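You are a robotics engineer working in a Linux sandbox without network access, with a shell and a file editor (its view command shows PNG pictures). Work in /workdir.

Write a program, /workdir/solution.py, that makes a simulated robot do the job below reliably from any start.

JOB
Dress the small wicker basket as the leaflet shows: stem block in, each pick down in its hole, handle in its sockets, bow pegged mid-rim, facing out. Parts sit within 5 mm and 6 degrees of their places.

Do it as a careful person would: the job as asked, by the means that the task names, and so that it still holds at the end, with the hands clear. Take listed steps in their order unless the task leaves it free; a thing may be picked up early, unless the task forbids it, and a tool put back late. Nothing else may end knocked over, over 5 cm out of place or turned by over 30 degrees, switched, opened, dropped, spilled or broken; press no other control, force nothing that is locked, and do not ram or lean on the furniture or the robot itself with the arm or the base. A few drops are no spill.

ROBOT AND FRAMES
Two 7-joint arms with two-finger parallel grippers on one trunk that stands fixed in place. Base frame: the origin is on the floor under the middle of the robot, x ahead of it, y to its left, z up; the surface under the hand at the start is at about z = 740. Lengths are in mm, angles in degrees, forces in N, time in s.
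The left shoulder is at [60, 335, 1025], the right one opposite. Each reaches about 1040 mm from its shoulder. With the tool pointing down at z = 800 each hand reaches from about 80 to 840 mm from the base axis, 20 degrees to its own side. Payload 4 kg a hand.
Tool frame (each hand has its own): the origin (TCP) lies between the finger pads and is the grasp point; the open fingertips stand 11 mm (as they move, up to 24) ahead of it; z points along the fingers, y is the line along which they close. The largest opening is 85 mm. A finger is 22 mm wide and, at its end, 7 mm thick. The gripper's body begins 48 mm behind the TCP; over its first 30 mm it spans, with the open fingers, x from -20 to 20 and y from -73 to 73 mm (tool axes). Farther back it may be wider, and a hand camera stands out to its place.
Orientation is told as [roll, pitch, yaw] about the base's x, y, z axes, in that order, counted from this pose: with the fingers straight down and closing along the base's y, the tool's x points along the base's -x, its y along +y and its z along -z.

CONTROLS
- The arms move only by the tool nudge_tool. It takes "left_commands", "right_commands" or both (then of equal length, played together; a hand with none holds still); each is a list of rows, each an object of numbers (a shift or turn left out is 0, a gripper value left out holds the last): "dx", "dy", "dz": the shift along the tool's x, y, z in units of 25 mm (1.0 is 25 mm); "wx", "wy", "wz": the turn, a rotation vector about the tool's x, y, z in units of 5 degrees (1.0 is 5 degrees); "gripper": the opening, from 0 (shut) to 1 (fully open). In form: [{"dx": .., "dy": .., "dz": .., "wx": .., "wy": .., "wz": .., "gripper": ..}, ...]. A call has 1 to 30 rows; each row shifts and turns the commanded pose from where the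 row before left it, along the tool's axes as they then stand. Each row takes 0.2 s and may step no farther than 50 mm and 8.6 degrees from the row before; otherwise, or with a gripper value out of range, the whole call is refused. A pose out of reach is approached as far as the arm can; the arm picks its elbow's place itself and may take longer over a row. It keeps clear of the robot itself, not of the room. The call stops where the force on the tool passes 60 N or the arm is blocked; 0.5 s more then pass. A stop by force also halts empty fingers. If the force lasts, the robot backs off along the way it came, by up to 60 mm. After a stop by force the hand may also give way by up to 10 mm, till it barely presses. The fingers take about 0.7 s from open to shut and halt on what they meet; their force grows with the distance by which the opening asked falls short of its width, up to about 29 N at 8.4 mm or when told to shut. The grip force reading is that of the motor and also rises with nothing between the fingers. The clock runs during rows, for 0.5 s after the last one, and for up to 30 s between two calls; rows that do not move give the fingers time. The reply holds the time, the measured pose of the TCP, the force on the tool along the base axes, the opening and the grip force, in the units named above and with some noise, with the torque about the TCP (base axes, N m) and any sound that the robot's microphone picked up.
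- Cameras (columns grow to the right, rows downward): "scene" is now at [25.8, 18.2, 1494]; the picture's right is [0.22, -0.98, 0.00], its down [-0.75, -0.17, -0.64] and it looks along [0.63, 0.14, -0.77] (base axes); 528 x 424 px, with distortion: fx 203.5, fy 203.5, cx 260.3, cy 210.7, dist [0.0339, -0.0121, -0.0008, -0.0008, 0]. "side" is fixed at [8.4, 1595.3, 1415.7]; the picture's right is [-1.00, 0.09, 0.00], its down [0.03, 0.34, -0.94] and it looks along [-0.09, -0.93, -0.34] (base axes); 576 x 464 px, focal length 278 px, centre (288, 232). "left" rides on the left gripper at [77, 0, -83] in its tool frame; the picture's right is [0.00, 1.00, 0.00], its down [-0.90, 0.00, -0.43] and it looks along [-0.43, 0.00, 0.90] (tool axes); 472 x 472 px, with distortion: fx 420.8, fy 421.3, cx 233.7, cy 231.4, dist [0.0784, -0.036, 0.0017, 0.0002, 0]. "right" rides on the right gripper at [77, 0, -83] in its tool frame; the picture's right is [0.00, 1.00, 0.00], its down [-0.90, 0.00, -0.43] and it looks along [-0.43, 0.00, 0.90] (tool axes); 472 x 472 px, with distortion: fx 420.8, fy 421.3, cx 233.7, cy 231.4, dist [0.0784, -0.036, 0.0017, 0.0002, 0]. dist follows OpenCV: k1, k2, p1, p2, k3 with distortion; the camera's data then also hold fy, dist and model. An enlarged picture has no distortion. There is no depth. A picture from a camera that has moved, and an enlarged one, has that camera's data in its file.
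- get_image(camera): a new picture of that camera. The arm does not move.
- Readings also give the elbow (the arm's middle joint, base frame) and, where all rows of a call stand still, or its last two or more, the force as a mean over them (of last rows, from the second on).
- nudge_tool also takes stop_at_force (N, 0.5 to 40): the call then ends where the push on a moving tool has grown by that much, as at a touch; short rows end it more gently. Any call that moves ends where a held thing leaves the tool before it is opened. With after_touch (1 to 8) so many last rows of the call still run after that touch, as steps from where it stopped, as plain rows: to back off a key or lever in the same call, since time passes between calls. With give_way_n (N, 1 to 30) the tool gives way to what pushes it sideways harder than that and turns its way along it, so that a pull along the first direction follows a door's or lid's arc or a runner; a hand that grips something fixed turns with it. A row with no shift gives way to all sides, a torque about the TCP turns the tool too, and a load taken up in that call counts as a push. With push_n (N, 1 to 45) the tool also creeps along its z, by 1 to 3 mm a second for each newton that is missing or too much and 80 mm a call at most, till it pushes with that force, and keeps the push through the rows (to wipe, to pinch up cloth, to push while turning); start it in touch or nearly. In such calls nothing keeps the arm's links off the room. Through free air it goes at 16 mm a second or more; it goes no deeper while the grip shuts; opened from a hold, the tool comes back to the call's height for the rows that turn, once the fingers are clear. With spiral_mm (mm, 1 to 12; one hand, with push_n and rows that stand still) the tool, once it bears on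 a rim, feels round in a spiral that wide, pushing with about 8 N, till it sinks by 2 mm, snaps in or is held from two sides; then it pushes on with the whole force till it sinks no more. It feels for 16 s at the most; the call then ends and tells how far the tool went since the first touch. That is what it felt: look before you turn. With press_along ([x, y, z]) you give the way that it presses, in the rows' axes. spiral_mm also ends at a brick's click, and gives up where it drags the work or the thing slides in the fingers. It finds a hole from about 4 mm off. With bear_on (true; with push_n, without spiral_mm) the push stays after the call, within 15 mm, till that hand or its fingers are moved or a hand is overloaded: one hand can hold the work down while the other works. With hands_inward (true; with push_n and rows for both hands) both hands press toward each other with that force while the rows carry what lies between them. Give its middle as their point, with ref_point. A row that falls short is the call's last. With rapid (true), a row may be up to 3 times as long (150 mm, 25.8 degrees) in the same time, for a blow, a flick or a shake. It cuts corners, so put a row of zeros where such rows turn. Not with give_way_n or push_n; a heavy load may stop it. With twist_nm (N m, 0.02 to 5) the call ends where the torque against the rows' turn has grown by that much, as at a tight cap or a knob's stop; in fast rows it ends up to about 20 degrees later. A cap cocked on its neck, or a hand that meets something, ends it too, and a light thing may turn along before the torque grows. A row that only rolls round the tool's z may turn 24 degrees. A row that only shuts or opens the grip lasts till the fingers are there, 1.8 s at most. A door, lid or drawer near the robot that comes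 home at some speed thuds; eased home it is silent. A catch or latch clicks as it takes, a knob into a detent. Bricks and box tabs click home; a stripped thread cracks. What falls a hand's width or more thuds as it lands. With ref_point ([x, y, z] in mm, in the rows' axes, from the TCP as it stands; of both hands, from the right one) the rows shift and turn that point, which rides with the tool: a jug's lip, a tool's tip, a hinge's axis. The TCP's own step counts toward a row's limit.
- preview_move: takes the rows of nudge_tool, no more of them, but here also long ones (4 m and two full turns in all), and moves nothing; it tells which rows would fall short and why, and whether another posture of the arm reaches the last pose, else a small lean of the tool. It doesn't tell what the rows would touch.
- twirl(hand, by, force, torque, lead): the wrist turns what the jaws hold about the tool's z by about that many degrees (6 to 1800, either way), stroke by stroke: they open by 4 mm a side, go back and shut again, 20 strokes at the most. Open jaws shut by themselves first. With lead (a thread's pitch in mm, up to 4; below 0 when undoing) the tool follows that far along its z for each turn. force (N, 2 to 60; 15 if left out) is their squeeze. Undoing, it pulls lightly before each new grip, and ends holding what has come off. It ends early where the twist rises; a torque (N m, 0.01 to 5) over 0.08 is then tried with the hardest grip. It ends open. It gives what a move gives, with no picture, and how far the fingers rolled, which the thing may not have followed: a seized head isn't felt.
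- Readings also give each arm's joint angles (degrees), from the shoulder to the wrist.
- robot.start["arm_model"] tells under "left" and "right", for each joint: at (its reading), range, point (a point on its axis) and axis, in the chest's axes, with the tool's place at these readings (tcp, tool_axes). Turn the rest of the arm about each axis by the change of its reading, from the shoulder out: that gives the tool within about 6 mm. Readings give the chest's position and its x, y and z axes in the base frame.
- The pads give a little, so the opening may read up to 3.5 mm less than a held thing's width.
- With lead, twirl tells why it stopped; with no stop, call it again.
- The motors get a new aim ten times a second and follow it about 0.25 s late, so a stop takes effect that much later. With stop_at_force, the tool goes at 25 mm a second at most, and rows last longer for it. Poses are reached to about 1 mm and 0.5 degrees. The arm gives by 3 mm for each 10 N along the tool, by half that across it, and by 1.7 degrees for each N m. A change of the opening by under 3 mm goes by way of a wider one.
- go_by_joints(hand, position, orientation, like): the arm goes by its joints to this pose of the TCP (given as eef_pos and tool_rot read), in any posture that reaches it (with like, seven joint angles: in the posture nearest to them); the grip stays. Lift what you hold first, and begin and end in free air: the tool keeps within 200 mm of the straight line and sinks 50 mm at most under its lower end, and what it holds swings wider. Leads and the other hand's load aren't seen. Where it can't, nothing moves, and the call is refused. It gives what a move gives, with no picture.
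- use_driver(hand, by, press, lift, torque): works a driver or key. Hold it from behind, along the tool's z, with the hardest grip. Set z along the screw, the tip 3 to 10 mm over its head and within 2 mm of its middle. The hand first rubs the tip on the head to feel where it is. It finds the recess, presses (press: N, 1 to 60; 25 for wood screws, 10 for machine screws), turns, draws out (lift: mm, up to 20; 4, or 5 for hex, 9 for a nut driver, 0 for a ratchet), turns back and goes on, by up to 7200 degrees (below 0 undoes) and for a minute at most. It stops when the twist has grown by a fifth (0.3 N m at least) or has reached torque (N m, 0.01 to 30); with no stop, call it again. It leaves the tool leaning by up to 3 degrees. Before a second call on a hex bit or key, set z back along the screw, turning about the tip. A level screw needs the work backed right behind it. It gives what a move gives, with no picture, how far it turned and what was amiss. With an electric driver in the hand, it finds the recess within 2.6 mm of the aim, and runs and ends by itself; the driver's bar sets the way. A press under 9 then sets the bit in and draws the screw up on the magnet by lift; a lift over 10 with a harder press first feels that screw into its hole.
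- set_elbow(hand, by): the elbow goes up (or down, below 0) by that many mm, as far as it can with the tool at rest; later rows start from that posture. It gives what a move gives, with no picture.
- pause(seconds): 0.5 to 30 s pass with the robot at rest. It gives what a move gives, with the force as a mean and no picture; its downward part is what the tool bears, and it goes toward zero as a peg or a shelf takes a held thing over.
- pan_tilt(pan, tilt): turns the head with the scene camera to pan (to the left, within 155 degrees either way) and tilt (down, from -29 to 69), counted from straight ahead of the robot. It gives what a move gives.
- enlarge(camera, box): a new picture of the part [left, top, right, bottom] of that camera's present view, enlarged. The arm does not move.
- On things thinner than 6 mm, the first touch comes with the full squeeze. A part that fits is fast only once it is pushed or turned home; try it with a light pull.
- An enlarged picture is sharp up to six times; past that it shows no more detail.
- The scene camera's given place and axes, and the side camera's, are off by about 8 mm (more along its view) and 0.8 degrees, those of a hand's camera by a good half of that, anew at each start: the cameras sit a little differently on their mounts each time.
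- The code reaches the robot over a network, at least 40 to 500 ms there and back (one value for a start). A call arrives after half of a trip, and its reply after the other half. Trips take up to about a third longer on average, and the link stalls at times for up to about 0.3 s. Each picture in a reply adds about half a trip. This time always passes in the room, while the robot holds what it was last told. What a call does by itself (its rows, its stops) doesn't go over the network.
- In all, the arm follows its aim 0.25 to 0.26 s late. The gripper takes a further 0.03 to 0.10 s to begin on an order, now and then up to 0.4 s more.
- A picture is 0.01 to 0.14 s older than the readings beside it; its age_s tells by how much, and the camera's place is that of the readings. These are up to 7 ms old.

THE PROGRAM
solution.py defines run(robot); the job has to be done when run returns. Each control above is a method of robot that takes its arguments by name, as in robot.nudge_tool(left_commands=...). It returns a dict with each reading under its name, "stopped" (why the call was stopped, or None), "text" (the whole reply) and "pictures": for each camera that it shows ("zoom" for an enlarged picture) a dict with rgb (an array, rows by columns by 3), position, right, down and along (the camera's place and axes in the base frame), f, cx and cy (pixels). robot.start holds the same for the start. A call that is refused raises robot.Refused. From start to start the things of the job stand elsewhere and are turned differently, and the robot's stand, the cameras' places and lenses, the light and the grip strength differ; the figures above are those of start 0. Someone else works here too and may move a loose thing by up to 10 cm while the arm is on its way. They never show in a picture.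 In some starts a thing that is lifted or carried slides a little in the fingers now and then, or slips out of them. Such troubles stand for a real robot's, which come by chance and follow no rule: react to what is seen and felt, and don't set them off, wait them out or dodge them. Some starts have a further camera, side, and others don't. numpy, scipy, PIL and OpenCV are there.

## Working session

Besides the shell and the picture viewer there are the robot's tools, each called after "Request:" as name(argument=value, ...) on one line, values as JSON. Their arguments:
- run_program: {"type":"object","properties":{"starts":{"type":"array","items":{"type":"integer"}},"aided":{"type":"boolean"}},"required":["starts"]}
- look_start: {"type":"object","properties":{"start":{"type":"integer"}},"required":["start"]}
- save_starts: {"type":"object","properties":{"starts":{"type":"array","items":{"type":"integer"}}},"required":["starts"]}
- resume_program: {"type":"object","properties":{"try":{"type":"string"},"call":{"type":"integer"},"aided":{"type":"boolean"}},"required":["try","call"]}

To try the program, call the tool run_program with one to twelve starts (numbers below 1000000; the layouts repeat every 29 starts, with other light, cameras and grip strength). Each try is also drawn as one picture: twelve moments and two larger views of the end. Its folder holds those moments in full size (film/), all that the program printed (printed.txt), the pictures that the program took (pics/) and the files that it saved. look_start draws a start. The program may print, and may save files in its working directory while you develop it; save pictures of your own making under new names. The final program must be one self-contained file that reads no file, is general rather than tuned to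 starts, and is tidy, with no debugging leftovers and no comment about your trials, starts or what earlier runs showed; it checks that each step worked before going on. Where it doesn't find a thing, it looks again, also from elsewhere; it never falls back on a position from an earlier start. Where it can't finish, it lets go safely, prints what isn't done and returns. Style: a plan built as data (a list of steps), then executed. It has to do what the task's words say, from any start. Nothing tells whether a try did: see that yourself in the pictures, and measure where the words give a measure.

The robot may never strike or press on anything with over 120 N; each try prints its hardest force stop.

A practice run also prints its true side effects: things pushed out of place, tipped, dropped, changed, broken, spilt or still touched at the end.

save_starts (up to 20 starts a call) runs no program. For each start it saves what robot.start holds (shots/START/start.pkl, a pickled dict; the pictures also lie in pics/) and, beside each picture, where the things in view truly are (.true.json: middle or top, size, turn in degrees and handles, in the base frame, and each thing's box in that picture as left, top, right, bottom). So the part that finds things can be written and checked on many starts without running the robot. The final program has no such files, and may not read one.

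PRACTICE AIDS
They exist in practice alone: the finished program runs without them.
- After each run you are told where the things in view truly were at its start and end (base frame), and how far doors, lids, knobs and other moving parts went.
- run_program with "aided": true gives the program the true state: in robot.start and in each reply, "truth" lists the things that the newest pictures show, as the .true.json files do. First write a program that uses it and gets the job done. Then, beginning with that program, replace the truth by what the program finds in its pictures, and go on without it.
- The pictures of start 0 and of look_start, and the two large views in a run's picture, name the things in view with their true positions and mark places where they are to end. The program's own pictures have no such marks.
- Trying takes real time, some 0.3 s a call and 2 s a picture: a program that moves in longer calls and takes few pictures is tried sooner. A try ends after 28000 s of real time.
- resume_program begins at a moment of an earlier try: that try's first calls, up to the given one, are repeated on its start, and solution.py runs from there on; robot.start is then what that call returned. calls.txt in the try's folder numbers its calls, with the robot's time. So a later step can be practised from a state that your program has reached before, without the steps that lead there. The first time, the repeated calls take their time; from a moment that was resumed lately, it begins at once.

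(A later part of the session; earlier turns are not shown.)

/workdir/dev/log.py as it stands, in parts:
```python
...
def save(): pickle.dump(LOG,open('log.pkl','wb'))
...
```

Request:
run_program(starts=[173,147,148,152,154,159,161,164,167,169])

```text
start 173: the program ran to its end; ended at 694 s after 449 calls; force stops 0; side effects: none; picture: runs/041_start173/film.png
truly, at the start (base frame, mm): small wicker basket middle [600.0, 171.0, 795.0], turned -90.0 degrees; drilled stem block middle [393.0, 143.0, 762.0], turned -91.0 degrees; red berry pick middle [495.0, -141.0, 827.0], turned -90.0 degrees; cotton boll pick middle [420.0, 383.0, 825.0], turned -90.0 degrees; yellow star pick middle [421.0, -64.0, 833.0], turned -90.0 degrees; yellow star pick middle [496.0, 460.0, 833.0], turned -90.0 degrees; cotton boll pick middle [420.0, -141.0, 825.0], turned -90.0 degrees; red berry pick middle [421.0, 459.0, 827.0], turned -90.0 degrees; eucalyptus pick middle [494.0, 383.0, 835.0], turned -90.0 degrees; willow leaf pick middle [569.0, -64.0, 853.0], turned -90.0 degrees; willow leaf pick middle [569.0, 460.0, 853.0], turned -90.0 degrees; willow leaf pick middle [569.0, -140.0, 853.0], turned -90.0 degrees; willow leaf pick middle [569.0, 385.0, 853.0], turned -90.0 degrees; eucalyptus pick middle [494.0, -65.0, 835.0], turned -90.0 degrees; twisted basket handle middle [555.0, 558.0, 849.0], turned 0.0 degrees; pegged gingham bow middle [539.0, -238.0, 826.0], turned -90.0 degrees
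truly, at the end (base frame, mm): small wicker basket middle [591.0, 172.0, 795.0], turned -90.0 degrees; drilled stem block middle [591.0, 171.0, 768.0], turned -90.0 degrees; red berry pick middle [571.0, 75.0, 834.0], turned -98.0 degrees; cotton boll pick middle [573.0, 245.0, 832.0], turned -90.0 degrees; yellow star pick middle [574.0, 161.0, 840.0], turned -90.0 degrees; yellow star pick middle [574.0, 202.0, 840.0], turned -90.0 degrees; cotton boll pick middle [573.0, 119.0, 832.0], turned -92.0 degrees; red berry pick middle [575.0, 285.0, 834.0], turned -89.0 degrees; eucalyptus pick middle [609.0, 264.0, 842.0], turned -91.0 degrees; willow leaf pick middle [611.0, 142.0, 860.0], turned -90.0 degrees; willow leaf pick middle [611.0, 223.0, 860.0], turned -91.0 degrees; willow leaf pick middle [609.0, 100.0, 860.0], turned -90.0 degrees; willow leaf pick middle [611.0, 181.0, 860.0], turned -91.0 degrees; eucalyptus pick middle [606.0, 55.0, 842.0], turned -88.0 degrees; twisted basket handle middle [591.0, 172.0, 911.0], turned -90.0 degrees; pegged gingham bow middle [531.0, 169.0, 824.0], turned -90.0 degrees
The basket is dressed.

start 147: the program ran to its end; ended at 972 s after 511 calls; force stops 0; side effects: none; picture: runs/041_start147/film.png
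truly, at the start (base frame, mm): small wicker basket middle [601.0, 44.0, 795.0], turned -83.0 degrees; drilled stem block middle [457.0, 49.0, 762.0], turned -97.0 degrees; red berry pick middle [495.0, -241.0, 827.0], turned -90.0 degrees; cotton boll pick middle [420.0, 283.0, 825.0], turned -90.0 degrees; yellow star pick middle [421.0, -164.0, 833.0], turned -90.0 degrees; yellow star pick middle [496.0, 360.0, 833.0], turned -90.0 degrees; cotton boll pick middle [420.0, -241.0, 825.0], turned -90.0 degrees; red berry pick middle [421.0, 359.0, 827.0], turned -90.0 degrees; eucalyptus pick middle [494.0, 283.0, 835.0], turned -90.0 degrees; willow leaf pick middle [569.0, -164.0, 853.0], turned -90.0 degrees; willow leaf pick middle [569.0, 360.0, 853.0], turned -90.0 degrees; willow leaf pick middle [569.0, -240.0, 853.0], turned -90.0 degrees; willow leaf pick middle [569.0, 285.0, 853.0], turned -90.0 degrees; eucalyptus pick middle [494.0, -165.0, 835.0], turned -90.0 degrees; twisted basket handle middle [555.0, 458.0, 849.0], turned 0.0 degrees; pegged gingham bow middle [539.0, -338.0, 826.0], turned -90.0 degrees
truly, at the end (base frame, mm): small wicker basket middle [599.0, 45.0, 795.0], turned -83.0 degrees; drilled stem block middle [599.0, 44.0, 768.0], turned -84.0 degrees; red berry pick middle [591.0, -51.0, 834.0], turned -87.0 degrees; cotton boll pick middle [573.0, 116.0, 832.0], turned -84.0 degrees; yellow star pick middle [584.0, 31.0, 840.0], turned -83.0 degrees; yellow star pick middle [579.0, 73.0, 840.0], turned -84.0 degrees; cotton boll pick middle [587.0, -9.0, 832.0], turned -84.0 degrees; red berry pick middle [570.0, 155.0, 834.0], turned -82.0 degrees; eucalyptus pick middle [606.0, 139.0, 842.0], turned -85.0 degrees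; willow leaf pick middle [614.0, 56.0, 860.0], turned -78.0 degrees; willow leaf pick middle [627.0, -28.0, 860.0], turned -84.0 degrees; willow leaf pick middle [620.0, 18.0, 860.0], turned -86.0 degrees; willow leaf pick middle [612.0, 97.0, 860.0], turned -84.0 degrees; eucalyptus pick middle [629.0, -70.0, 842.0], turned -84.0 degrees; twisted basket handle middle [599.0, 45.0, 911.0], turned -83.0 degrees; pegged gingham bow middle [540.0, 33.0, 824.0], turned -83.0 degrees
willow pick in hole 5: the willow missed its hole
cotton pick in hole 11: the cotton missed its hole
berry pick in hole 12: the berry missed its hole
The basket is dressed.

start 148: the program ran to its end; ended at 962 s after 514 calls; force stops 0; side effects: none; picture: runs/041_start148/film.png
truly, at the start (base frame, mm): small wicker basket middle [634.0, 178.0, 795.0], turned -93.0 degrees; drilled stem block middle [453.0, 106.0, 762.0], turned -86.0 degrees; red berry pick middle [495.0, -141.0, 827.0], turned -90.0 degrees; cotton boll pick middle [420.0, 383.0, 825.0], turned -90.0 degrees; yellow star pick middle [421.0, -64.0, 833.0], turned -90.0 degrees; yellow star pick middle [496.0, 460.0, 833.0], turned -90.0 degrees; cotton boll pick middle [420.0, -141.0, 825.0], turned -90.0 degrees; red berry pick middle [421.0, 459.0, 827.0], turned -90.0 degrees; eucalyptus pick middle [494.0, 383.0, 835.0], turned -90.0 degrees; willow leaf pick middle [569.0, -64.0, 853.0], turned -90.0 degrees; willow leaf pick middle [569.0, 460.0, 853.0], turned -90.0 degrees; willow leaf pick middle [569.0, -140.0, 853.0], turned -90.0 degrees; willow leaf pick middle [569.0, 385.0, 853.0], turned -90.0 degrees; eucalyptus pick middle [494.0, -65.0, 835.0], turned -90.0 degrees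; twisted basket handle middle [555.0, 558.0, 849.0], turned 0.0 degrees; pegged gingham bow middle [539.0, -238.0, 826.0], turned -90.0 degrees
truly, at the end (base frame, mm): small wicker basket middle [628.0, 178.0, 795.0], turned -94.0 degrees; drilled stem block middle [627.0, 177.0, 768.0], turned -94.0 degrees; red berry pick middle [602.0, 83.0, 834.0], turned -100.0 degrees; cotton boll pick middle [615.0, 251.0, 831.0], turned -95.0 degrees; yellow star pick middle [608.0, 166.0, 840.0], turned -95.0 degrees; yellow star pick middle [611.0, 209.0, 840.0], turned -91.0 degrees; cotton boll pick middle [604.0, 126.0, 831.0], turned -95.0 degrees; red berry pick middle [618.0, 291.0, 834.0], turned -92.0 degrees; eucalyptus pick middle [650.0, 269.0, 842.0], turned -92.0 degrees; willow leaf pick middle [643.0, 142.0, 860.0], turned -95.0 degrees; willow leaf pick middle [647.0, 227.0, 860.0], turned -94.0 degrees; willow leaf pick middle [642.0, 104.0, 860.0], turned -94.0 degrees; willow leaf pick middle [644.0, 188.0, 860.0], turned -95.0 degrees; eucalyptus pick middle [634.0, 59.0, 842.0], turned -93.0 degrees; twisted basket handle middle [628.0, 178.0, 911.0], turned -94.0 degrees; pegged gingham bow middle [567.0, 178.0, 824.0], turned -94.0 degrees
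willow pick in hole 4: the willow missed its hole
eucalyptus pick in hole 1: the eucalyptus missed its hole
handle in its sockets: the handle missed its hole
The basket is dressed.

start 152: the program ran to its end; ended at 771 s after 469 calls; force stops 0; side effects: none; picture: runs/041_start152/film.png
truly, at the start (base frame, mm): small wicker basket middle [601.0, 143.0, 795.0], turned -84.0 degrees; drilled stem block middle [429.0, 112.0, 762.0], turned -103.0 degrees; red berry pick middle [495.0, -141.0, 827.0], turned -90.0 degrees; cotton boll pick middle [420.0, 383.0, 825.0], turned -90.0 degrees; yellow star pick middle [421.0, -64.0, 833.0], turned -90.0 degrees; yellow star pick middle [496.0, 460.0, 833.0], turned -90.0 degrees; cotton boll pick middle [420.0, -141.0, 825.0], turned -90.0 degrees; red berry pick middle [421.0, 459.0, 827.0], turned -90.0 degrees; eucalyptus pick middle [494.0, 383.0, 835.0], turned -90.0 degrees; willow leaf pick middle [569.0, -64.0, 853.0], turned -90.0 degrees; willow leaf pick middle [569.0, 460.0, 853.0], turned -90.0 degrees; willow leaf pick middle [569.0, -140.0, 853.0], turned -90.0 degrees; willow leaf pick middle [569.0, 385.0, 853.0], turned -90.0 degrees; eucalyptus pick middle [494.0, -65.0, 835.0], turned -90.0 degrees; twisted basket handle middle [555.0, 558.0, 849.0], turned 0.0 degrees; pegged gingham bow middle [539.0, -238.0, 826.0], turned -90.0 degrees
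truly, at the end (base frame, mm): small wicker basket middle [595.0, 144.0, 795.0], turned -83.0 degrees; drilled stem block middle [595.0, 143.0, 768.0], turned -84.0 degrees; red berry pick middle [588.0, 48.0, 834.0], turned -88.0 degrees; cotton boll pick middle [569.0, 215.0, 832.0], turned -82.0 degrees; yellow star pick middle [578.0, 131.0, 840.0], turned -84.0 degrees; yellow star pick middle [572.0, 171.0, 840.0], turned -84.0 degrees; cotton boll pick middle [583.0, 89.0, 832.0], turned -83.0 degrees; red berry pick middle [566.0, 254.0, 834.0], turned -81.0 degrees; eucalyptus pick middle [602.0, 237.0, 842.0], turned -85.0 degrees; willow leaf pick middle [611.0, 158.0, 860.0], turned -84.0 degrees; willow leaf pick middle [623.0, 71.0, 860.0], turned -87.0 degrees; willow leaf pick middle [618.0, 116.0, 860.0], turned -83.0 degrees; willow leaf pick middle [610.0, 198.0, 860.0], turned -83.0 degrees; eucalyptus pick middle [627.0, 30.0, 842.0], turned -82.0 degrees; twisted basket handle middle [595.0, 144.0, 911.0], turned -83.0 degrees; pegged gingham bow middle [536.0, 131.0, 824.0], turned -83.0 degrees
star pick in hole 9: the star missed its hole
The basket is dressed.

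start 154: the program ran to its end; ended at 998 s after 530 calls; force stops 0; side effects: none; picture: runs/041_start154/film.png
truly, at the start (base frame, mm): small wicker basket middle [549.0, 57.0, 795.0], turned -93.0 degrees; drilled stem block middle [401.0, 35.0, 762.0], turned -87.0 degrees; red berry pick middle [495.0, -241.0, 827.0], turned -90.0 degrees; cotton boll pick middle [420.0, 283.0, 825.0], turned -90.0 degrees; yellow star pick middle [421.0, -164.0, 833.0], turned -90.0 degrees; yellow star pick middle [496.0, 360.0, 833.0], turned -90.0 degrees; cotton boll pick middle [420.0, -241.0, 825.0], turned -90.0 degrees; red berry pick middle [421.0, 359.0, 827.0], turned -90.0 degrees; eucalyptus pick middle [494.0, 283.0, 835.0], turned -90.0 degrees; willow leaf pick middle [569.0, -164.0, 853.0], turned -90.0 degrees; willow leaf pick middle [569.0, 360.0, 853.0], turned -90.0 degrees; willow leaf pick middle [569.0, -240.0, 853.0], turned -90.0 degrees; willow leaf pick middle [569.0, 285.0, 853.0], turned -90.0 degrees; eucalyptus pick middle [494.0, -165.0, 835.0], turned -90.0 degrees; twisted basket handle middle [555.0, 458.0, 849.0], turned 0.0 degrees; pegged gingham bow middle [539.0, -338.0, 826.0], turned -90.0 degrees
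truly, at the end (base frame, mm): small wicker basket middle [546.0, 59.0, 795.0], turned -93.0 degrees; drilled stem block middle [545.0, 58.0, 768.0], turned -93.0 degrees; red berry pick middle [523.0, -34.0, 834.0], turned -98.0 degrees; cotton boll pick middle [530.0, 132.0, 831.0], turned -94.0 degrees; yellow star pick middle [528.0, 50.0, 840.0], turned -93.0 degrees; yellow star pick middle [531.0, 91.0, 840.0], turned -93.0 degrees; cotton boll pick middle [524.0, 8.0, 832.0], turned -94.0 degrees; red berry pick middle [534.0, 173.0, 834.0], turned -92.0 degrees; eucalyptus pick middle [567.0, 150.0, 842.0], turned -94.0 degrees; willow leaf pick middle [560.0, 26.0, 860.0], turned -95.0 degrees; willow leaf pick middle [569.0, 110.0, 860.0], turned -94.0 degrees; willow leaf pick middle [559.0, -13.0, 860.0], turned -82.0 degrees; willow leaf pick middle [566.0, 69.0, 860.0], turned -94.0 degrees; eucalyptus pick middle [558.0, -58.0, 842.0], turned -86.0 degrees; twisted basket handle middle [546.0, 59.0, 911.0], turned -93.0 degrees; pegged gingham bow middle [485.0, 59.0, 824.0], turned -93.0 degrees
eucalyptus pick in hole 6: the eucalyptus missed its hole
berry pick in hole 12: the berry missed its hole
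berry pick in hole 12: the berry missed its hole
The basket is dressed.

start 159: the program ran to its end; ended at 874 s after 584 calls; force stops 0; side effects: none; picture: runs/041_start159/film.png
truly, at the start (base frame, mm): small wicker basket middle [569.0, 90.0, 795.0], turned -94.0 degrees; drilled stem block middle [402.0, 130.0, 762.0], turned -81.0 degrees; red berry pick middle [445.0, -191.0, 827.0], turned -90.0 degrees; cotton boll pick middle [370.0, 333.0, 825.0], turned -90.0 degrees; yellow star pick middle [371.0, -114.0, 833.0], turned -90.0 degrees; yellow star pick middle [446.0, 410.0, 833.0], turned -90.0 degrees; cotton boll pick middle [370.0, -191.0, 825.0], turned -90.0 degrees; red berry pick middle [371.0, 409.0, 827.0], turned -90.0 degrees; eucalyptus pick middle [444.0, 333.0, 835.0], turned -90.0 degrees; willow leaf pick middle [519.0, -114.0, 853.0], turned -90.0 degrees; willow leaf pick middle [519.0, 410.0, 853.0], turned -90.0 degrees; willow leaf pick middle [519.0, -190.0, 853.0], turned -90.0 degrees; willow leaf pick middle [519.0, 335.0, 853.0], turned -90.0 degrees; eucalyptus pick middle [444.0, -115.0, 835.0], turned -90.0 degrees; twisted basket handle middle [505.0, 508.0, 849.0], turned 0.0 degrees; pegged gingham bow middle [489.0, -288.0, 826.0], turned -90.0 degrees
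truly, at the end (base frame, mm): small wicker basket middle [567.0, 90.0, 795.0], turned -94.0 degrees; drilled stem block middle [566.0, 89.0, 768.0], turned -94.0 degrees; red berry pick middle [544.0, -6.0, 834.0], turned -97.0 degrees; cotton boll pick middle [553.0, 164.0, 832.0], turned -94.0 degrees; yellow star pick middle [549.0, 80.0, 840.0], turned -94.0 degrees; yellow star pick middle [549.0, 120.0, 840.0], turned -91.0 degrees; cotton boll pick middle [545.0, 39.0, 832.0], turned -95.0 degrees; red berry pick middle [557.0, 204.0, 834.0], turned -93.0 degrees; eucalyptus pick middle [588.0, 181.0, 842.0], turned -91.0 degrees; willow leaf pick middle [585.0, 97.0, 860.0], turned -94.0 degrees; willow leaf pick middle [581.0, 13.0, 860.0], turned -102.0 degrees; willow leaf pick middle [584.0, 58.0, 860.0], turned -94.0 degrees; willow leaf pick middle [589.0, 143.0, 860.0], turned -93.0 degrees; eucalyptus pick middle [575.0, -28.0, 842.0], turned -96.0 degrees; twisted basket handle middle [567.0, 90.0, 911.0], turned -94.0 degrees; pegged gingham bow middle [506.0, 90.0, 824.0], turned -94.0 degrees
stem block in: the block left the fingers
stem block in: the basket is not to be seen
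willow pick in hole 5: the willow missed its hole
willow pick in hole 5: the willow missed its hole
eucalyptus pick in hole 1: the eucalyptus missed its hole
eucalyptus pick in hole 6: the eucalyptus missed its hole
berry pick in hole 12: the berry missed its hole
The basket is dressed.

start 161: the program ran to its end; ended at 932 s after 516 calls; force stops 0; side effects: none; picture: runs/041_start161/film.png
truly, at the start (base frame, mm): small wicker basket middle [614.0, 169.0, 795.0], turned -99.0 degrees; drilled stem block middle [461.0, 194.0, 762.0], turned -81.0 degrees; red berry pick middle [495.0, -141.0, 827.0], turned -90.0 degrees; cotton boll pick middle [420.0, 383.0, 825.0], turned -90.0 degrees; yellow star pick middle [421.0, -64.0, 833.0], turned -90.0 degrees; yellow star pick middle [496.0, 460.0, 833.0], turned -90.0 degrees; cotton boll pick middle [420.0, -141.0, 825.0], turned -90.0 degrees; red berry pick middle [421.0, 459.0, 827.0], turned -90.0 degrees; eucalyptus pick middle [494.0, 383.0, 835.0], turned -90.0 degrees; willow leaf pick middle [569.0, -64.0, 853.0], turned -90.0 degrees; willow leaf pick middle [569.0, 460.0, 853.0], turned -90.0 degrees; willow leaf pick middle [569.0, -140.0, 853.0], turned -90.0 degrees; willow leaf pick middle [569.0, 385.0, 853.0], turned -90.0 degrees; eucalyptus pick middle [494.0, -65.0, 835.0], turned -90.0 degrees; twisted basket handle middle [555.0, 558.0, 849.0], turned 0.0 degrees; pegged gingham bow middle [539.0, -238.0, 826.0], turned -90.0 degrees
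truly, at the end (base frame, mm): small wicker basket middle [612.0, 171.0, 795.0], turned -100.0 degrees; drilled stem block middle [612.0, 171.0, 768.0], turned -100.0 degrees; red berry pick middle [578.0, 78.0, 834.0], turned -112.0 degrees; cotton boll pick middle [606.0, 247.0, 832.0], turned -99.0 degrees; yellow star pick middle [591.0, 164.0, 840.0], turned -104.0 degrees; yellow star pick middle [599.0, 207.0, 840.0], turned -106.0 degrees; cotton boll pick middle [585.0, 123.0, 832.0], turned -100.0 degrees; red berry pick middle [614.0, 286.0, 834.0], turned -99.0 degrees; eucalyptus pick middle [646.0, 260.0, 842.0], turned -97.0 degrees; willow leaf pick middle [626.0, 136.0, 860.0], turned -100.0 degrees; willow leaf pick middle [638.0, 218.0, 860.0], turned -100.0 degrees; willow leaf pick middle [619.0, 97.0, 860.0], turned -99.0 degrees; willow leaf pick middle [631.0, 176.0, 860.0], turned -99.0 degrees; eucalyptus pick middle [608.0, 53.0, 842.0], turned -99.0 degrees; twisted basket handle middle [612.0, 172.0, 911.0], turned -100.0 degrees; pegged gingham bow middle [553.0, 180.0, 824.0], turned -100.0 degrees
willow pick in hole 5: the willow missed its hole
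star pick in hole 10: the star missed its hole
star pick in hole 9: the star missed its hole
The basket is dressed.

start 164: the program ran to its end; ended at 2042 s after 1165 calls; force stops 0; side effects: star pick on the floor; picture: runs/041_start164/film.png
truly, at the start (base frame, mm): small wicker basket middle [556.0, 152.0, 795.0], turned -92.0 degrees; drilled stem block middle [429.0, 174.0, 762.0], turned -95.0 degrees; red berry pick middle [495.0, -141.0, 827.0], turned -90.0 degrees; cotton boll pick middle [420.0, 383.0, 825.0], turned -90.0 degrees; yellow star pick middle [421.0, -64.0, 833.0], turned -90.0 degrees; yellow star pick middle [496.0, 460.0, 833.0], turned -90.0 degrees; cotton boll pick middle [420.0, -141.0, 825.0], turned -90.0 degrees; red berry pick middle [421.0, 459.0, 827.0], turned -90.0 degrees; eucalyptus pick middle [494.0, 383.0, 835.0], turned -90.0 degrees; willow leaf pick middle [569.0, -64.0, 853.0], turned -90.0 degrees; willow leaf pick middle [569.0, 460.0, 853.0], turned -90.0 degrees; willow leaf pick middle [569.0, -140.0, 853.0], turned -90.0 degrees; willow leaf pick middle [569.0, 385.0, 853.0], turned -90.0 degrees; eucalyptus pick middle [494.0, -65.0, 835.0], turned -90.0 degrees; twisted basket handle middle [555.0, 558.0, 849.0], turned 0.0 degrees; pegged gingham bow middle [539.0, -238.0, 826.0], turned -90.0 degrees
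truly, at the end (base frame, mm): small wicker basket middle [541.0, 151.0, 795.0], turned -91.0 degrees; drilled stem block middle [540.0, 152.0, 768.0], turned -91.0 degrees; red berry pick middle [522.0, 59.0, 834.0], turned -96.0 degrees; cotton boll pick middle [523.0, 227.0, 832.0], turned -97.0 degrees; yellow star pick middle [12.0, 296.0, 5.0], turned -115.0 degrees; yellow star pick middle [507.0, 213.0, 782.0], turned -98.0 degrees; cotton boll pick middle [522.0, 100.0, 831.0], turned -91.0 degrees; red berry pick middle [526.0, 267.0, 834.0], turned -94.0 degrees; eucalyptus pick middle [558.0, 246.0, 842.0], turned -94.0 degrees; willow leaf pick middle [559.0, 119.0, 860.0], turned -91.0 degrees; willow leaf pick middle [562.0, 204.0, 860.0], turned -94.0 degrees; willow leaf pick middle [554.0, 79.0, 860.0], turned -91.0 degrees; willow leaf pick middle [558.0, 165.0, 860.0], turned -91.0 degrees; eucalyptus pick middle [555.0, 38.0, 842.0], turned -91.0 degrees; twisted basket handle middle [541.0, 151.0, 911.0], turned -91.0 degrees; pegged gingham bow middle [480.0, 149.0, 824.0], turned -91.0 degrees
willow pick in hole 4: the willow missed its hole
willow pick in hole 4: the willow missed its hole
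eucalyptus pick in hole 1: the eucalyptus missed its hole
berry pick in hole 7: the berry missed its hole
star pick in hole 10: the star left the fingers
star pick in hole 10: the star is not to be seen
star pick in hole 9: the star missed its hole
star pick in hole 10: the fingers did not get the star
star pick in hole 10: the star is not to be seen
star pick in hole 9: the star is not to be seen
star pick in hole 10: the star is not to be seen
star pick in hole 9: the star is not to be seen
Not done: star pick in hole 10; star pick in hole 9

start 167: the program ran to its end; ended at 852 s after 517 calls; force stops 0; side effects: none; picture: runs/041_start167/film.png
truly, at the start (base frame, mm): small wicker basket middle [634.0, 136.0, 795.0], turned -88.0 degrees; drilled stem block middle [509.0, 100.0, 762.0], turned -87.0 degrees; red berry pick middle [545.0, -191.0, 827.0], turned -90.0 degrees; cotton boll pick middle [470.0, 333.0, 825.0], turned -90.0 degrees; yellow star pick middle [471.0, -114.0, 833.0], turned -90.0 degrees; yellow star pick middle [546.0, 410.0, 833.0], turned -90.0 degrees; cotton boll pick middle [470.0, -191.0, 825.0], turned -90.0 degrees; red berry pick middle [471.0, 409.0, 827.0], turned -90.0 degrees; eucalyptus pick middle [544.0, 333.0, 835.0], turned -90.0 degrees; willow leaf pick middle [619.0, -114.0, 853.0], turned -90.0 degrees; willow leaf pick middle [619.0, 410.0, 853.0], turned -90.0 degrees; willow leaf pick middle [619.0, -190.0, 853.0], turned -90.0 degrees; willow leaf pick middle [619.0, 335.0, 853.0], turned -90.0 degrees; eucalyptus pick middle [544.0, -115.0, 835.0], turned -90.0 degrees; twisted basket handle middle [605.0, 508.0, 849.0], turned 0.0 degrees; pegged gingham bow middle [589.0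, -288.0, 826.0], turned -90.0 degrees
truly, at the end (base frame, mm): small wicker basket middle [635.0, 135.0, 795.0], turned -88.0 degrees; drilled stem block middle [635.0, 135.0, 768.0], turned -88.0 degrees; red berry pick middle [620.0, 40.0, 834.0], turned -91.0 degrees; cotton boll pick middle [614.0, 208.0, 832.0], turned -87.0 degrees; yellow star pick middle [617.0, 123.0, 840.0], turned -88.0 degrees; yellow star pick middle [616.0, 165.0, 840.0], turned -90.0 degrees; cotton boll pick middle [619.0, 82.0, 832.0], turned -90.0 degrees; red berry pick middle [614.0, 248.0, 834.0], turned -86.0 degrees; eucalyptus pick middle [648.0, 228.0, 842.0], turned -89.0 degrees; willow leaf pick middle [656.0, 103.0, 860.0], turned -88.0 degrees; willow leaf pick middle [653.0, 187.0, 860.0], turned -88.0 degrees; willow leaf pick middle [656.0, 60.0, 860.0], turned -92.0 degrees; willow leaf pick middle [653.0, 144.0, 860.0], turned -100.0 degrees; eucalyptus pick middle [657.0, 18.0, 842.0], turned -87.0 degrees; twisted basket handle middle [635.0, 135.0, 911.0], turned -88.0 degrees; pegged gingham bow middle [575.0, 129.0, 824.0], turned -87.0 degrees
stem block in: the basket is not to be seen
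willow pick in hole 3: the willow missed its hole
The basket is dressed.

start 169: the program ran to its end; ended at 849 s after 540 calls; force stops 0; side effects: none; picture: runs/041_start169/film.png
truly, at the start (base frame, mm): small wicker basket middle [535.0, 55.0, 795.0], turned -93.0 degrees; drilled stem block middle [344.0, 9.0, 762.0], turned -70.0 degrees; red berry pick middle [395.0, -241.0, 827.0], turned -90.0 degrees; cotton boll pick middle [320.0, 283.0, 825.0], turned -90.0 degrees; yellow star pick middle [321.0, -164.0, 833.0], turned -90.0 degrees; yellow star pick middle [396.0, 360.0, 833.0], turned -90.0 degrees; cotton boll pick middle [320.0, -241.0, 825.0], turned -90.0 degrees; red berry pick middle [321.0, 360.0, 827.0], turned -90.0 degrees; eucalyptus pick middle [394.0, 283.0, 835.0], turned -90.0 degrees; willow leaf pick middle [469.0, -164.0, 853.0], turned -90.0 degrees; willow leaf pick middle [469.0, 360.0, 853.0], turned -90.0 degrees; willow leaf pick middle [469.0, -239.0, 853.0], turned -90.0 degrees; willow leaf pick middle [469.0, 285.0, 853.0], turned -90.0 degrees; eucalyptus pick middle [394.0, -165.0, 835.0], turned -90.0 degrees; twisted basket handle middle [455.0, 458.0, 849.0], turned 0.0 degrees; pegged gingham bow middle [439.0, -338.0, 826.0], turned -90.0 degrees
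truly, at the end (base frame, mm): small wicker basket middle [530.0, 55.0, 795.0], turned -92.0 degrees; drilled stem block middle [530.0, 56.0, 768.0], turned -92.0 degrees; red berry pick middle [511.0, -38.0, 834.0], turned -96.0 degrees; cotton boll pick middle [514.0, 127.0, 831.0], turned -92.0 degrees; yellow star pick middle [511.0, 46.0, 840.0], turned -92.0 degrees; yellow star pick middle [513.0, 90.0, 840.0], turned -91.0 degrees; cotton boll pick middle [512.0, 4.0, 831.0], turned -92.0 degrees; red berry pick middle [516.0, 170.0, 834.0], turned -91.0 degrees; eucalyptus pick middle [549.0, 148.0, 842.0], turned -93.0 degrees; willow leaf pick middle [547.0, 22.0, 860.0], turned -92.0 degrees; willow leaf pick middle [552.0, 108.0, 860.0], turned -92.0 degrees; willow leaf pick middle [548.0, -18.0, 860.0], turned -91.0 degrees; willow leaf pick middle [548.0, 64.0, 860.0], turned -90.0 degrees; eucalyptus pick middle [543.0, -61.0, 842.0], turned -93.0 degrees; twisted basket handle middle [530.0, 56.0, 911.0], turned -92.0 degrees; pegged gingham bow middle [470.0, 53.0, 824.0], turned -92.0 degrees
willow pick in hole 3: the willow missed its hole
handle in its sockets: the handle missed its hole
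handle in its sockets: the handle missed its hole
The basket is dressed.
```

```bash
cd /workdir; cmp solution.py final041.py && echo same; ls runs | tail -15; cat runs/041_start164/printed.txt; wc -l solution.py
```

```text
same
039_start137
039_start141
039_start143
040_start0
040_start8
041_start147
041_start148
041_start152
041_start154
041_start159
041_start161
041_start164
041_start167
041_start169
041_start173
willow pick in hole 4: the willow missed its hole
willow pick in hole 4: the willow missed its hole
eucalyptus pick in hole 1: the eucalyptus missed its hole
berry pick in hole 7: the berry missed its hole
star pick in hole 10: the star left the fingers
star pick in hole 10: the star is not to be seen
star pick in hole 9: the star missed its hole
star pick in hole 10: the fingers did not get the star
star pick in hole 10: the star is not to be seen
star pick in hole 9: the star is not to be seen
star pick in hole 10: the star is not to be seen
star pick in hole 9: the star is not to be seen
Not done: star pick in hole 10; star pick in hole 9
2238 solution.py
```

```bash
cd /workdir; ls runs/041_start164 runs/041_start164/film; ls runs/041_start164/pics | wc -l; cat runs/041_start164/calls.txt | cut -c1-170 | head -400 | tail -250
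```

```text
runs/041_start164:
calls.txt
film
film.png
pics
printed.txt
solution.py

runs/041_start164/film:
00_0s.png
01_52s.png
02_122s.png
03_193s.png
04_298s.png
05_459s.png
06_700s.png
07_863s.png
08_1060s.png
09_1322s.png
10_1714s.png
11_2042s.png
470
151 267.9 s nudge_tool
152 269.0 s go_by_joints
153 271.0 s nudge_tool
154 273.4 s nudge_tool
155 276.1 s nudge_tool
156 278.0 s nudge_tool
157 280.0 s go_by_joints
158 281.1 s go_by_joints
159 282.1 s go_by_joints
160 286.3 s nudge_tool
161 287.4 s nudge_tool
162 288.5 s nudge_tool
163 289.5 s nudge_tool
164 292.0 s nudge_tool
165 296.8 s nudge_tool
166 297.9 s nudge_tool
167 298.2 s enlarge
168 300.9 s nudge_tool
169 302.0 s nudge_tool
170 302.4 s enlarge
171 305.1 s nudge_tool
172 307.1 s set_elbow
173 308.2 s nudge_tool
174 308.5 s enlarge
175 312.8 s nudge_tool
176 314.6 s nudge_tool
177 316.6 s go_by_joints
178 318.2 s nudge_tool
179 320.3 s nudge_tool
180 324.5 s nudge_tool
181 325.6 s nudge_tool
182 326.0 s enlarge
183 328.7 s nudge_tool
184 329.8 s nudge_tool
185 330.2 s enlarge
186 332.9 s nudge_tool
187 334.0 s nudge_tool
188 334.4 s enlarge
189 338.0 s nudge_tool
190 339.1 s nudge_tool
191 339.5 s get_image
192 343.0 s nudge_tool
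193 344.9 s nudge_tool
194 346.9 s go_by_joints
195 347.9 s go_by_joints
196 352.0 s nudge_tool
197 353.2 s nudge_tool
198 354.3 s nudge_tool
199 355.4 s nudge_tool
200 356.7 s nudge_tool
201 358.0 s nudge_tool
202 359.7 s nudge_tool
203 362.6 s nudge_tool
204 364.1 s nudge_tool
205 365.2 s nudge_tool
206 365.6 s get_image
207 367.4 s nudge_tool
208 370.6 s nudge_tool
209 371.7 s go_by_joints
210 375.0 s nudge_tool
211 376.1 s go_by_joints
212 378.1 s nudge_tool
213 380.4 s nudge_tool
214 383.5 s nudge_tool
215 385.4 s nudge_tool
216 387.3 s go_by_joints
217 391.5 s nudge_tool
218 392.6 s nudge_tool
219 393.7 s nudge_tool
220 394.8 s nudge_tool
221 396.1 s nudge_tool
222 397.4 s nudge_tool
223 399.0 s nudge_tool
224 402.1 s nudge_tool
225 406.8 s nudge_tool
226 408.7 s nudge_tool
227 409.3 s get_image
228 410.8 s nudge_tool
229 413.4 s nudge_tool
230 414.4 s go_by_joints
231 417.7 s nudge_tool
232 418.9 s go_by_joints
233 420.9 s nudge_tool
234 423.9 s nudge_tool
235 427.7 s nudge_tool
236 429.6 s nudge_tool
237 431.6 s go_by_joints
238 435.7 s nudge_tool
239 436.8 s nudge_tool
240 437.9 s nudge_tool
241 439.0 s nudge_tool
242 440.3 s nudge_tool
243 441.5 s nudge_tool
244 443.2 s nudge_tool
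245 447.0 s nudge_tool
246 449.7 s nudge_tool
247 451.2 s nudge_tool
248 452.3 s nudge_tool
249 452.7 s get_image
250 454.4 s nudge_tool
251 457.5 s nudge_tool
252 458.7 s go_by_joints
253 461.9 s nudge_tool
254 463.1 s go_by_joints
255 464.6 s nudge_tool
256 466.9 s nudge_tool
257 469.2 s nudge_tool
258 471.0 s nudge_tool
259 472.9 s go_by_joints
260 474.5 s nudge_tool
261 476.6 s nudge_tool
262 480.5 s nudge_tool
263 482.5 s set_elbow
264 483.6 s nudge_tool
265 484.0 s enlarge
266 486.7 s nudge_tool
267 487.8 s nudge_tool
268 488.1 s enlarge
269 490.9 s nudge_tool
270 492.0 s nudge_tool
271 492.3 s enlarge
272 496.9 s nudge_tool
273 498.9 s nudge_tool
274 500.8 s go_by_joints
275 501.9 s go_by_joints
276 505.9 s nudge_tool
277 507.0 s nudge_tool
278 508.1 s nudge_tool
279 509.2 s nudge_tool
280 510.5 s nudge_tool
281 511.8 s nudge_tool
282 513.4 s nudge_tool
283 516.5 s nudge_tool
284 519.0 s set_elbow
285 520.5 s nudge_tool
286 521.6 s nudge_tool
287 522.0 s get_image
288 523.6 s nudge_tool
289 526.7 s nudge_tool
290 527.8 s go_by_joints
291 531.1 s nudge_tool
292 532.2 s go_by_joints
293 533.5 s nudge_tool
294 535.8 s nudge_tool
295 538.1 s nudge_tool
296 540.2 s nudge_tool
297 542.1 s go_by_joints
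298 546.3 s nudge_tool
299 547.4 s nudge_tool
300 548.5 s nudge_tool
301 550.6 s nudge_tool
302 552.6 s nudge_tool
303 553.9 s nudge_tool
304 555.6 s nudge_tool
305 559.5 s nudge_tool
306 561.0 s nudge_tool
307 562.0 s nudge_tool
308 562.4 s get_image
309 564.1 s nudge_tool
310 566.2 s nudge_tool
311 567.4 s go_by_joints
312 570.6 s nudge_tool
313 571.7 s go_by_joints
314 573.2 s nudge_tool
315 575.6 s nudge_tool
316 578.3 s nudge_tool
317 580.2 s nudge_tool
318 582.1 s go_by_joints
319 583.2 s go_by_joints
320 584.3 s go_by_joints
321 588.3 s nudge_tool
322 589.4 s nudge_tool
323 590.5 s nudge_tool
324 591.7 s nudge_tool
325 593.4 s nudge_tool
326 594.7 s nudge_tool
327 596.4 s nudge_tool
328 598.9 s nudge_tool
329 601.1 s nudge_tool
330 602.2 s nudge_tool
331 602.5 s get_image
332 604.3 s nudge_tool
333 606.7 s nudge_tool
334 607.8 s go_by_joints
335 611.1 s nudge_tool
336 612.2 s go_by_joints
337 613.9 s nudge_tool
338 616.2 s nudge_tool
339 619.8 s nudge_tool
340 621.7 s nudge_tool
341 623.7 s go_by_joints
342 624.8 s go_by_joints
343 625.9 s go_by_joints
344 629.8 s nudge_tool
345 630.9 s nudge_tool
346 632.0 s nudge_tool
347 633.1 s nudge_tool
348 634.5 s nudge_tool
349 635.8 s nudge_tool
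350 637.5 s nudge_tool
351 639.5 s nudge_tool
352 640.9 s nudge_tool
353 642.0 s nudge_tool
354 642.4 s get_image
355 644.1 s nudge_tool
356 647.3 s nudge_tool
357 648.4 s go_by_joints
358 651.7 s nudge_tool
359 652.8 s go_by_joints
360 654.3 s nudge_tool
361 656.5 s nudge_tool
362 659.2 s nudge_tool
363 661.1 s nudge_tool
364 662.9 s go_by_joints
365 664.5 s nudge_tool
366 666.6 s nudge_tool
367 670.5 s nudge_tool
368 671.6 s nudge_tool
369 672.0 s enlarge
370 674.3 s nudge_tool
371 675.4 s nudge_tool
372 675.8 s enlarge
373 678.5 s nudge_tool
374 680.7 s set_elbow
375 681.8 s nudge_tool
376 682.2 s enlarge
377 686.6 s nudge_tool
378 688.5 s nudge_tool
379 690.4 s go_by_joints
380 691.6 s go_by_joints
381 692.6 s go_by_joints
382 696.5 s nudge_tool
383 697.6 s nudge_tool
384 698.7 s nudge_tool
385 699.8 s nudge_tool
386 701.1 s nudge_tool
387 702.4 s nudge_tool
388 704.1 s nudge_tool
389 707.4 s nudge_tool
390 708.6 s set_elbow
391 710.2 s nudge_tool
392 711.3 s nudge_tool
393 711.6 s get_image
394 713.3 s nudge_tool
395 715.6 s nudge_tool
396 716.8 s go_by_joints
397 720.0 s nudge_tool
398 721.2 s go_by_joints
399 722.9 s nudge_tool
400 725.4 s nudge_tool
```

View /workdir/runs/041_start164/film.png

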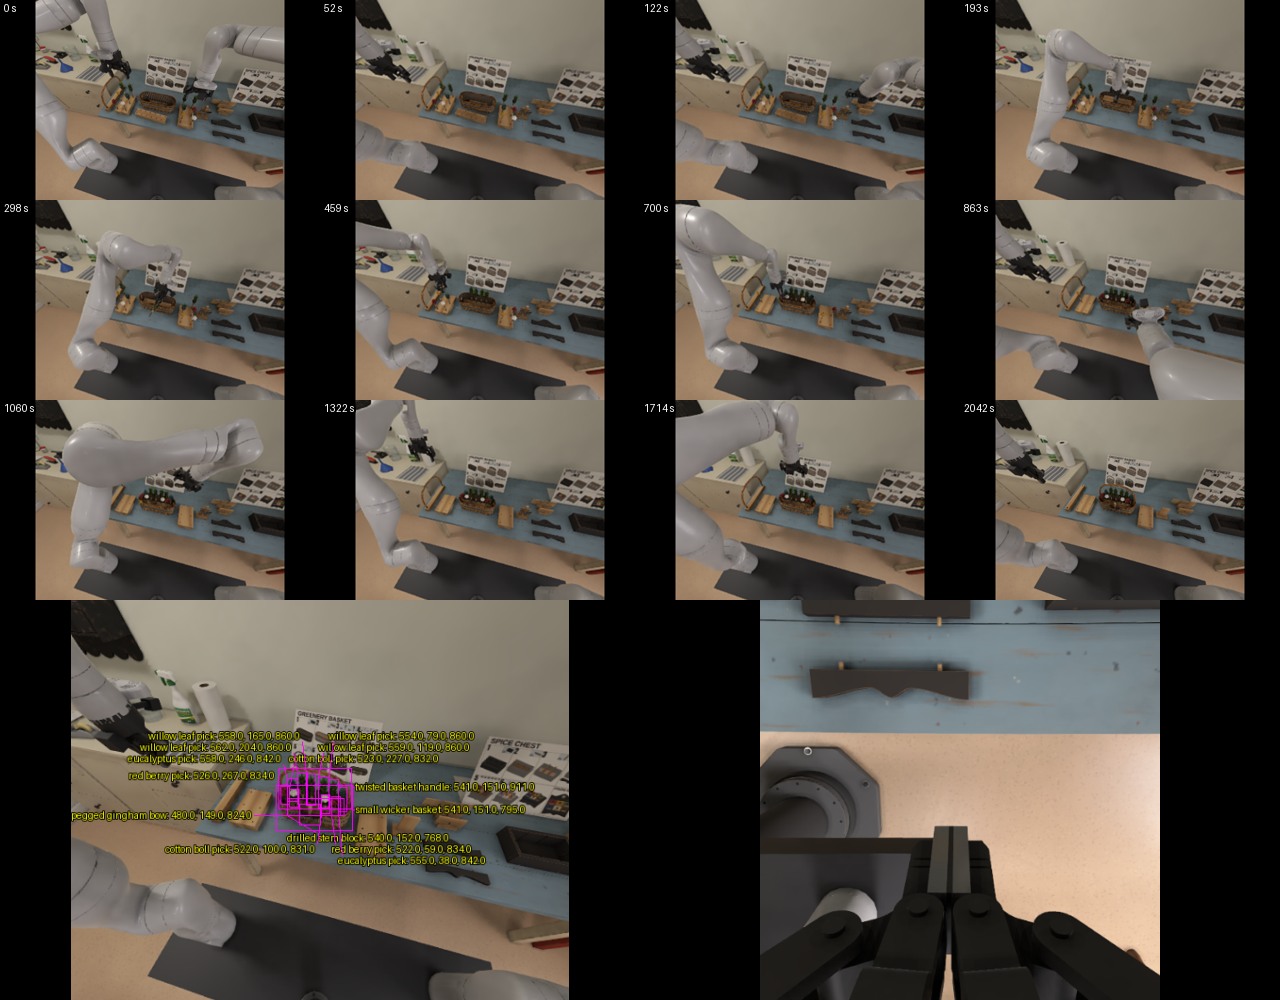

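```bash
cd /workdir; python - <<'E'
from PIL import Image
import glob
for s in [173,147]:
    im=Image.open(f'runs/041_start{s}/film.png'); print(im.size)
    for f in sorted(glob.glob(f'runs/041_start{s}/film/*')): print(f, Image.open(f).size)
E
ls runs/041_start161/pics | tail -20
```

```text
(1280, 1000)
runs/041_start173/film/00_0s.png (640, 400)
runs/041_start173/film/01_34s.png (640, 400)
runs/041_start173/film/02_63s.png (640, 400)
runs/041_start173/film/03_101s.png (640, 400)
runs/041_start173/film/04_129s.png (640, 400)
runs/041_start173/film/05_167s.png (640, 400)
runs/041_start173/film/06_210s.png (640, 400)
runs/041_start173/film/07_265s.png (640, 400)
runs/041_start173/film/08_328s.png (640, 400)
runs/041_start173/film/09_453s.png (640, 400)
runs/041_start173/film/10_561s.png (640, 400)
runs/041_start173/film/11_694s.png (640, 400)
(1280, 1000)
runs/041_start147/film/00_0s.png (640, 400)
runs/041_start147/film/01_41s.png (640, 400)
runs/041_start147/film/02_84s.png (640, 400)
runs/041_start147/film/03_123s.png (640, 400)
runs/041_start147/film/04_172s.png (640, 400)
runs/041_start147/film/05_241s.png (640, 400)
runs/041_start147/film/06_303s.png (640, 400)
runs/041_start147/film/07_421s.png (640, 400)
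runs/041_start147/film/08_580s.png (640, 400)
runs/041_start147/film/09_719s.png (640, 400)
runs/041_start147/film/10_842s.png (640, 400)
runs/041_start147/film/11_972s.png (640, 400)
435_left.json
435_left.png
455_left.json
455_left.png
474_zoom.json
474_zoom.png
477_zoom.json
477_zoom.png
481_zoom.json
481_zoom.png
502_left.json
502_left.png
505_left.json
505_left.png
508_left.json
508_left.png
536_left.json
536_left.png
562_right.json
562_right.png
```

```bash
cd /workdir; for s in 173 147 148 152 154 159 161 167 169 164; do echo $s $(ls runs/041_start$s/pics/*.png | tail -3 | xargs -n1 basename); done
python - <<'E'
from PIL import Image, ImageDraw
import glob
S=[173,147,148,152,154,159,161,167,169,164]
W=Image.new('RGB',(472*4,472*3))
for i,s in enumerate(S):
    f=sorted(glob.glob(f'runs/041_start{s}/pics/*.png'),key=lambda p:int(p.split('/')[-1].split('_')[0]))[-1]
    im=Image.open(f).convert('RGB').resize((472,472)); ImageDraw.Draw(im).text((4,4),f'{s} '+f.split('/')[-1],fill='yellow')
    W.paste(im,(472*(i%4),472*(i//4)))
W.save('tmp/end041.png')
E
```

```text
173 435_left.png 463_right.png 487_right.png
147 504_left.png 534_right.png 558_right.png
148 515_left.png 535_left.png 560_right.png
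152 454_left.png 486_right.png 513_right.png
154 522_left.png 552_right.png 575_right.png
159 573_left.png 603_right.png 627_right.png
161 508_left.png 536_left.png 562_right.png
167 508_left.png 538_right.png 562_right.png
169 539_left.png 560_right.png 584_right.png
164 988_left.png 991_left.png 997_left.png
```

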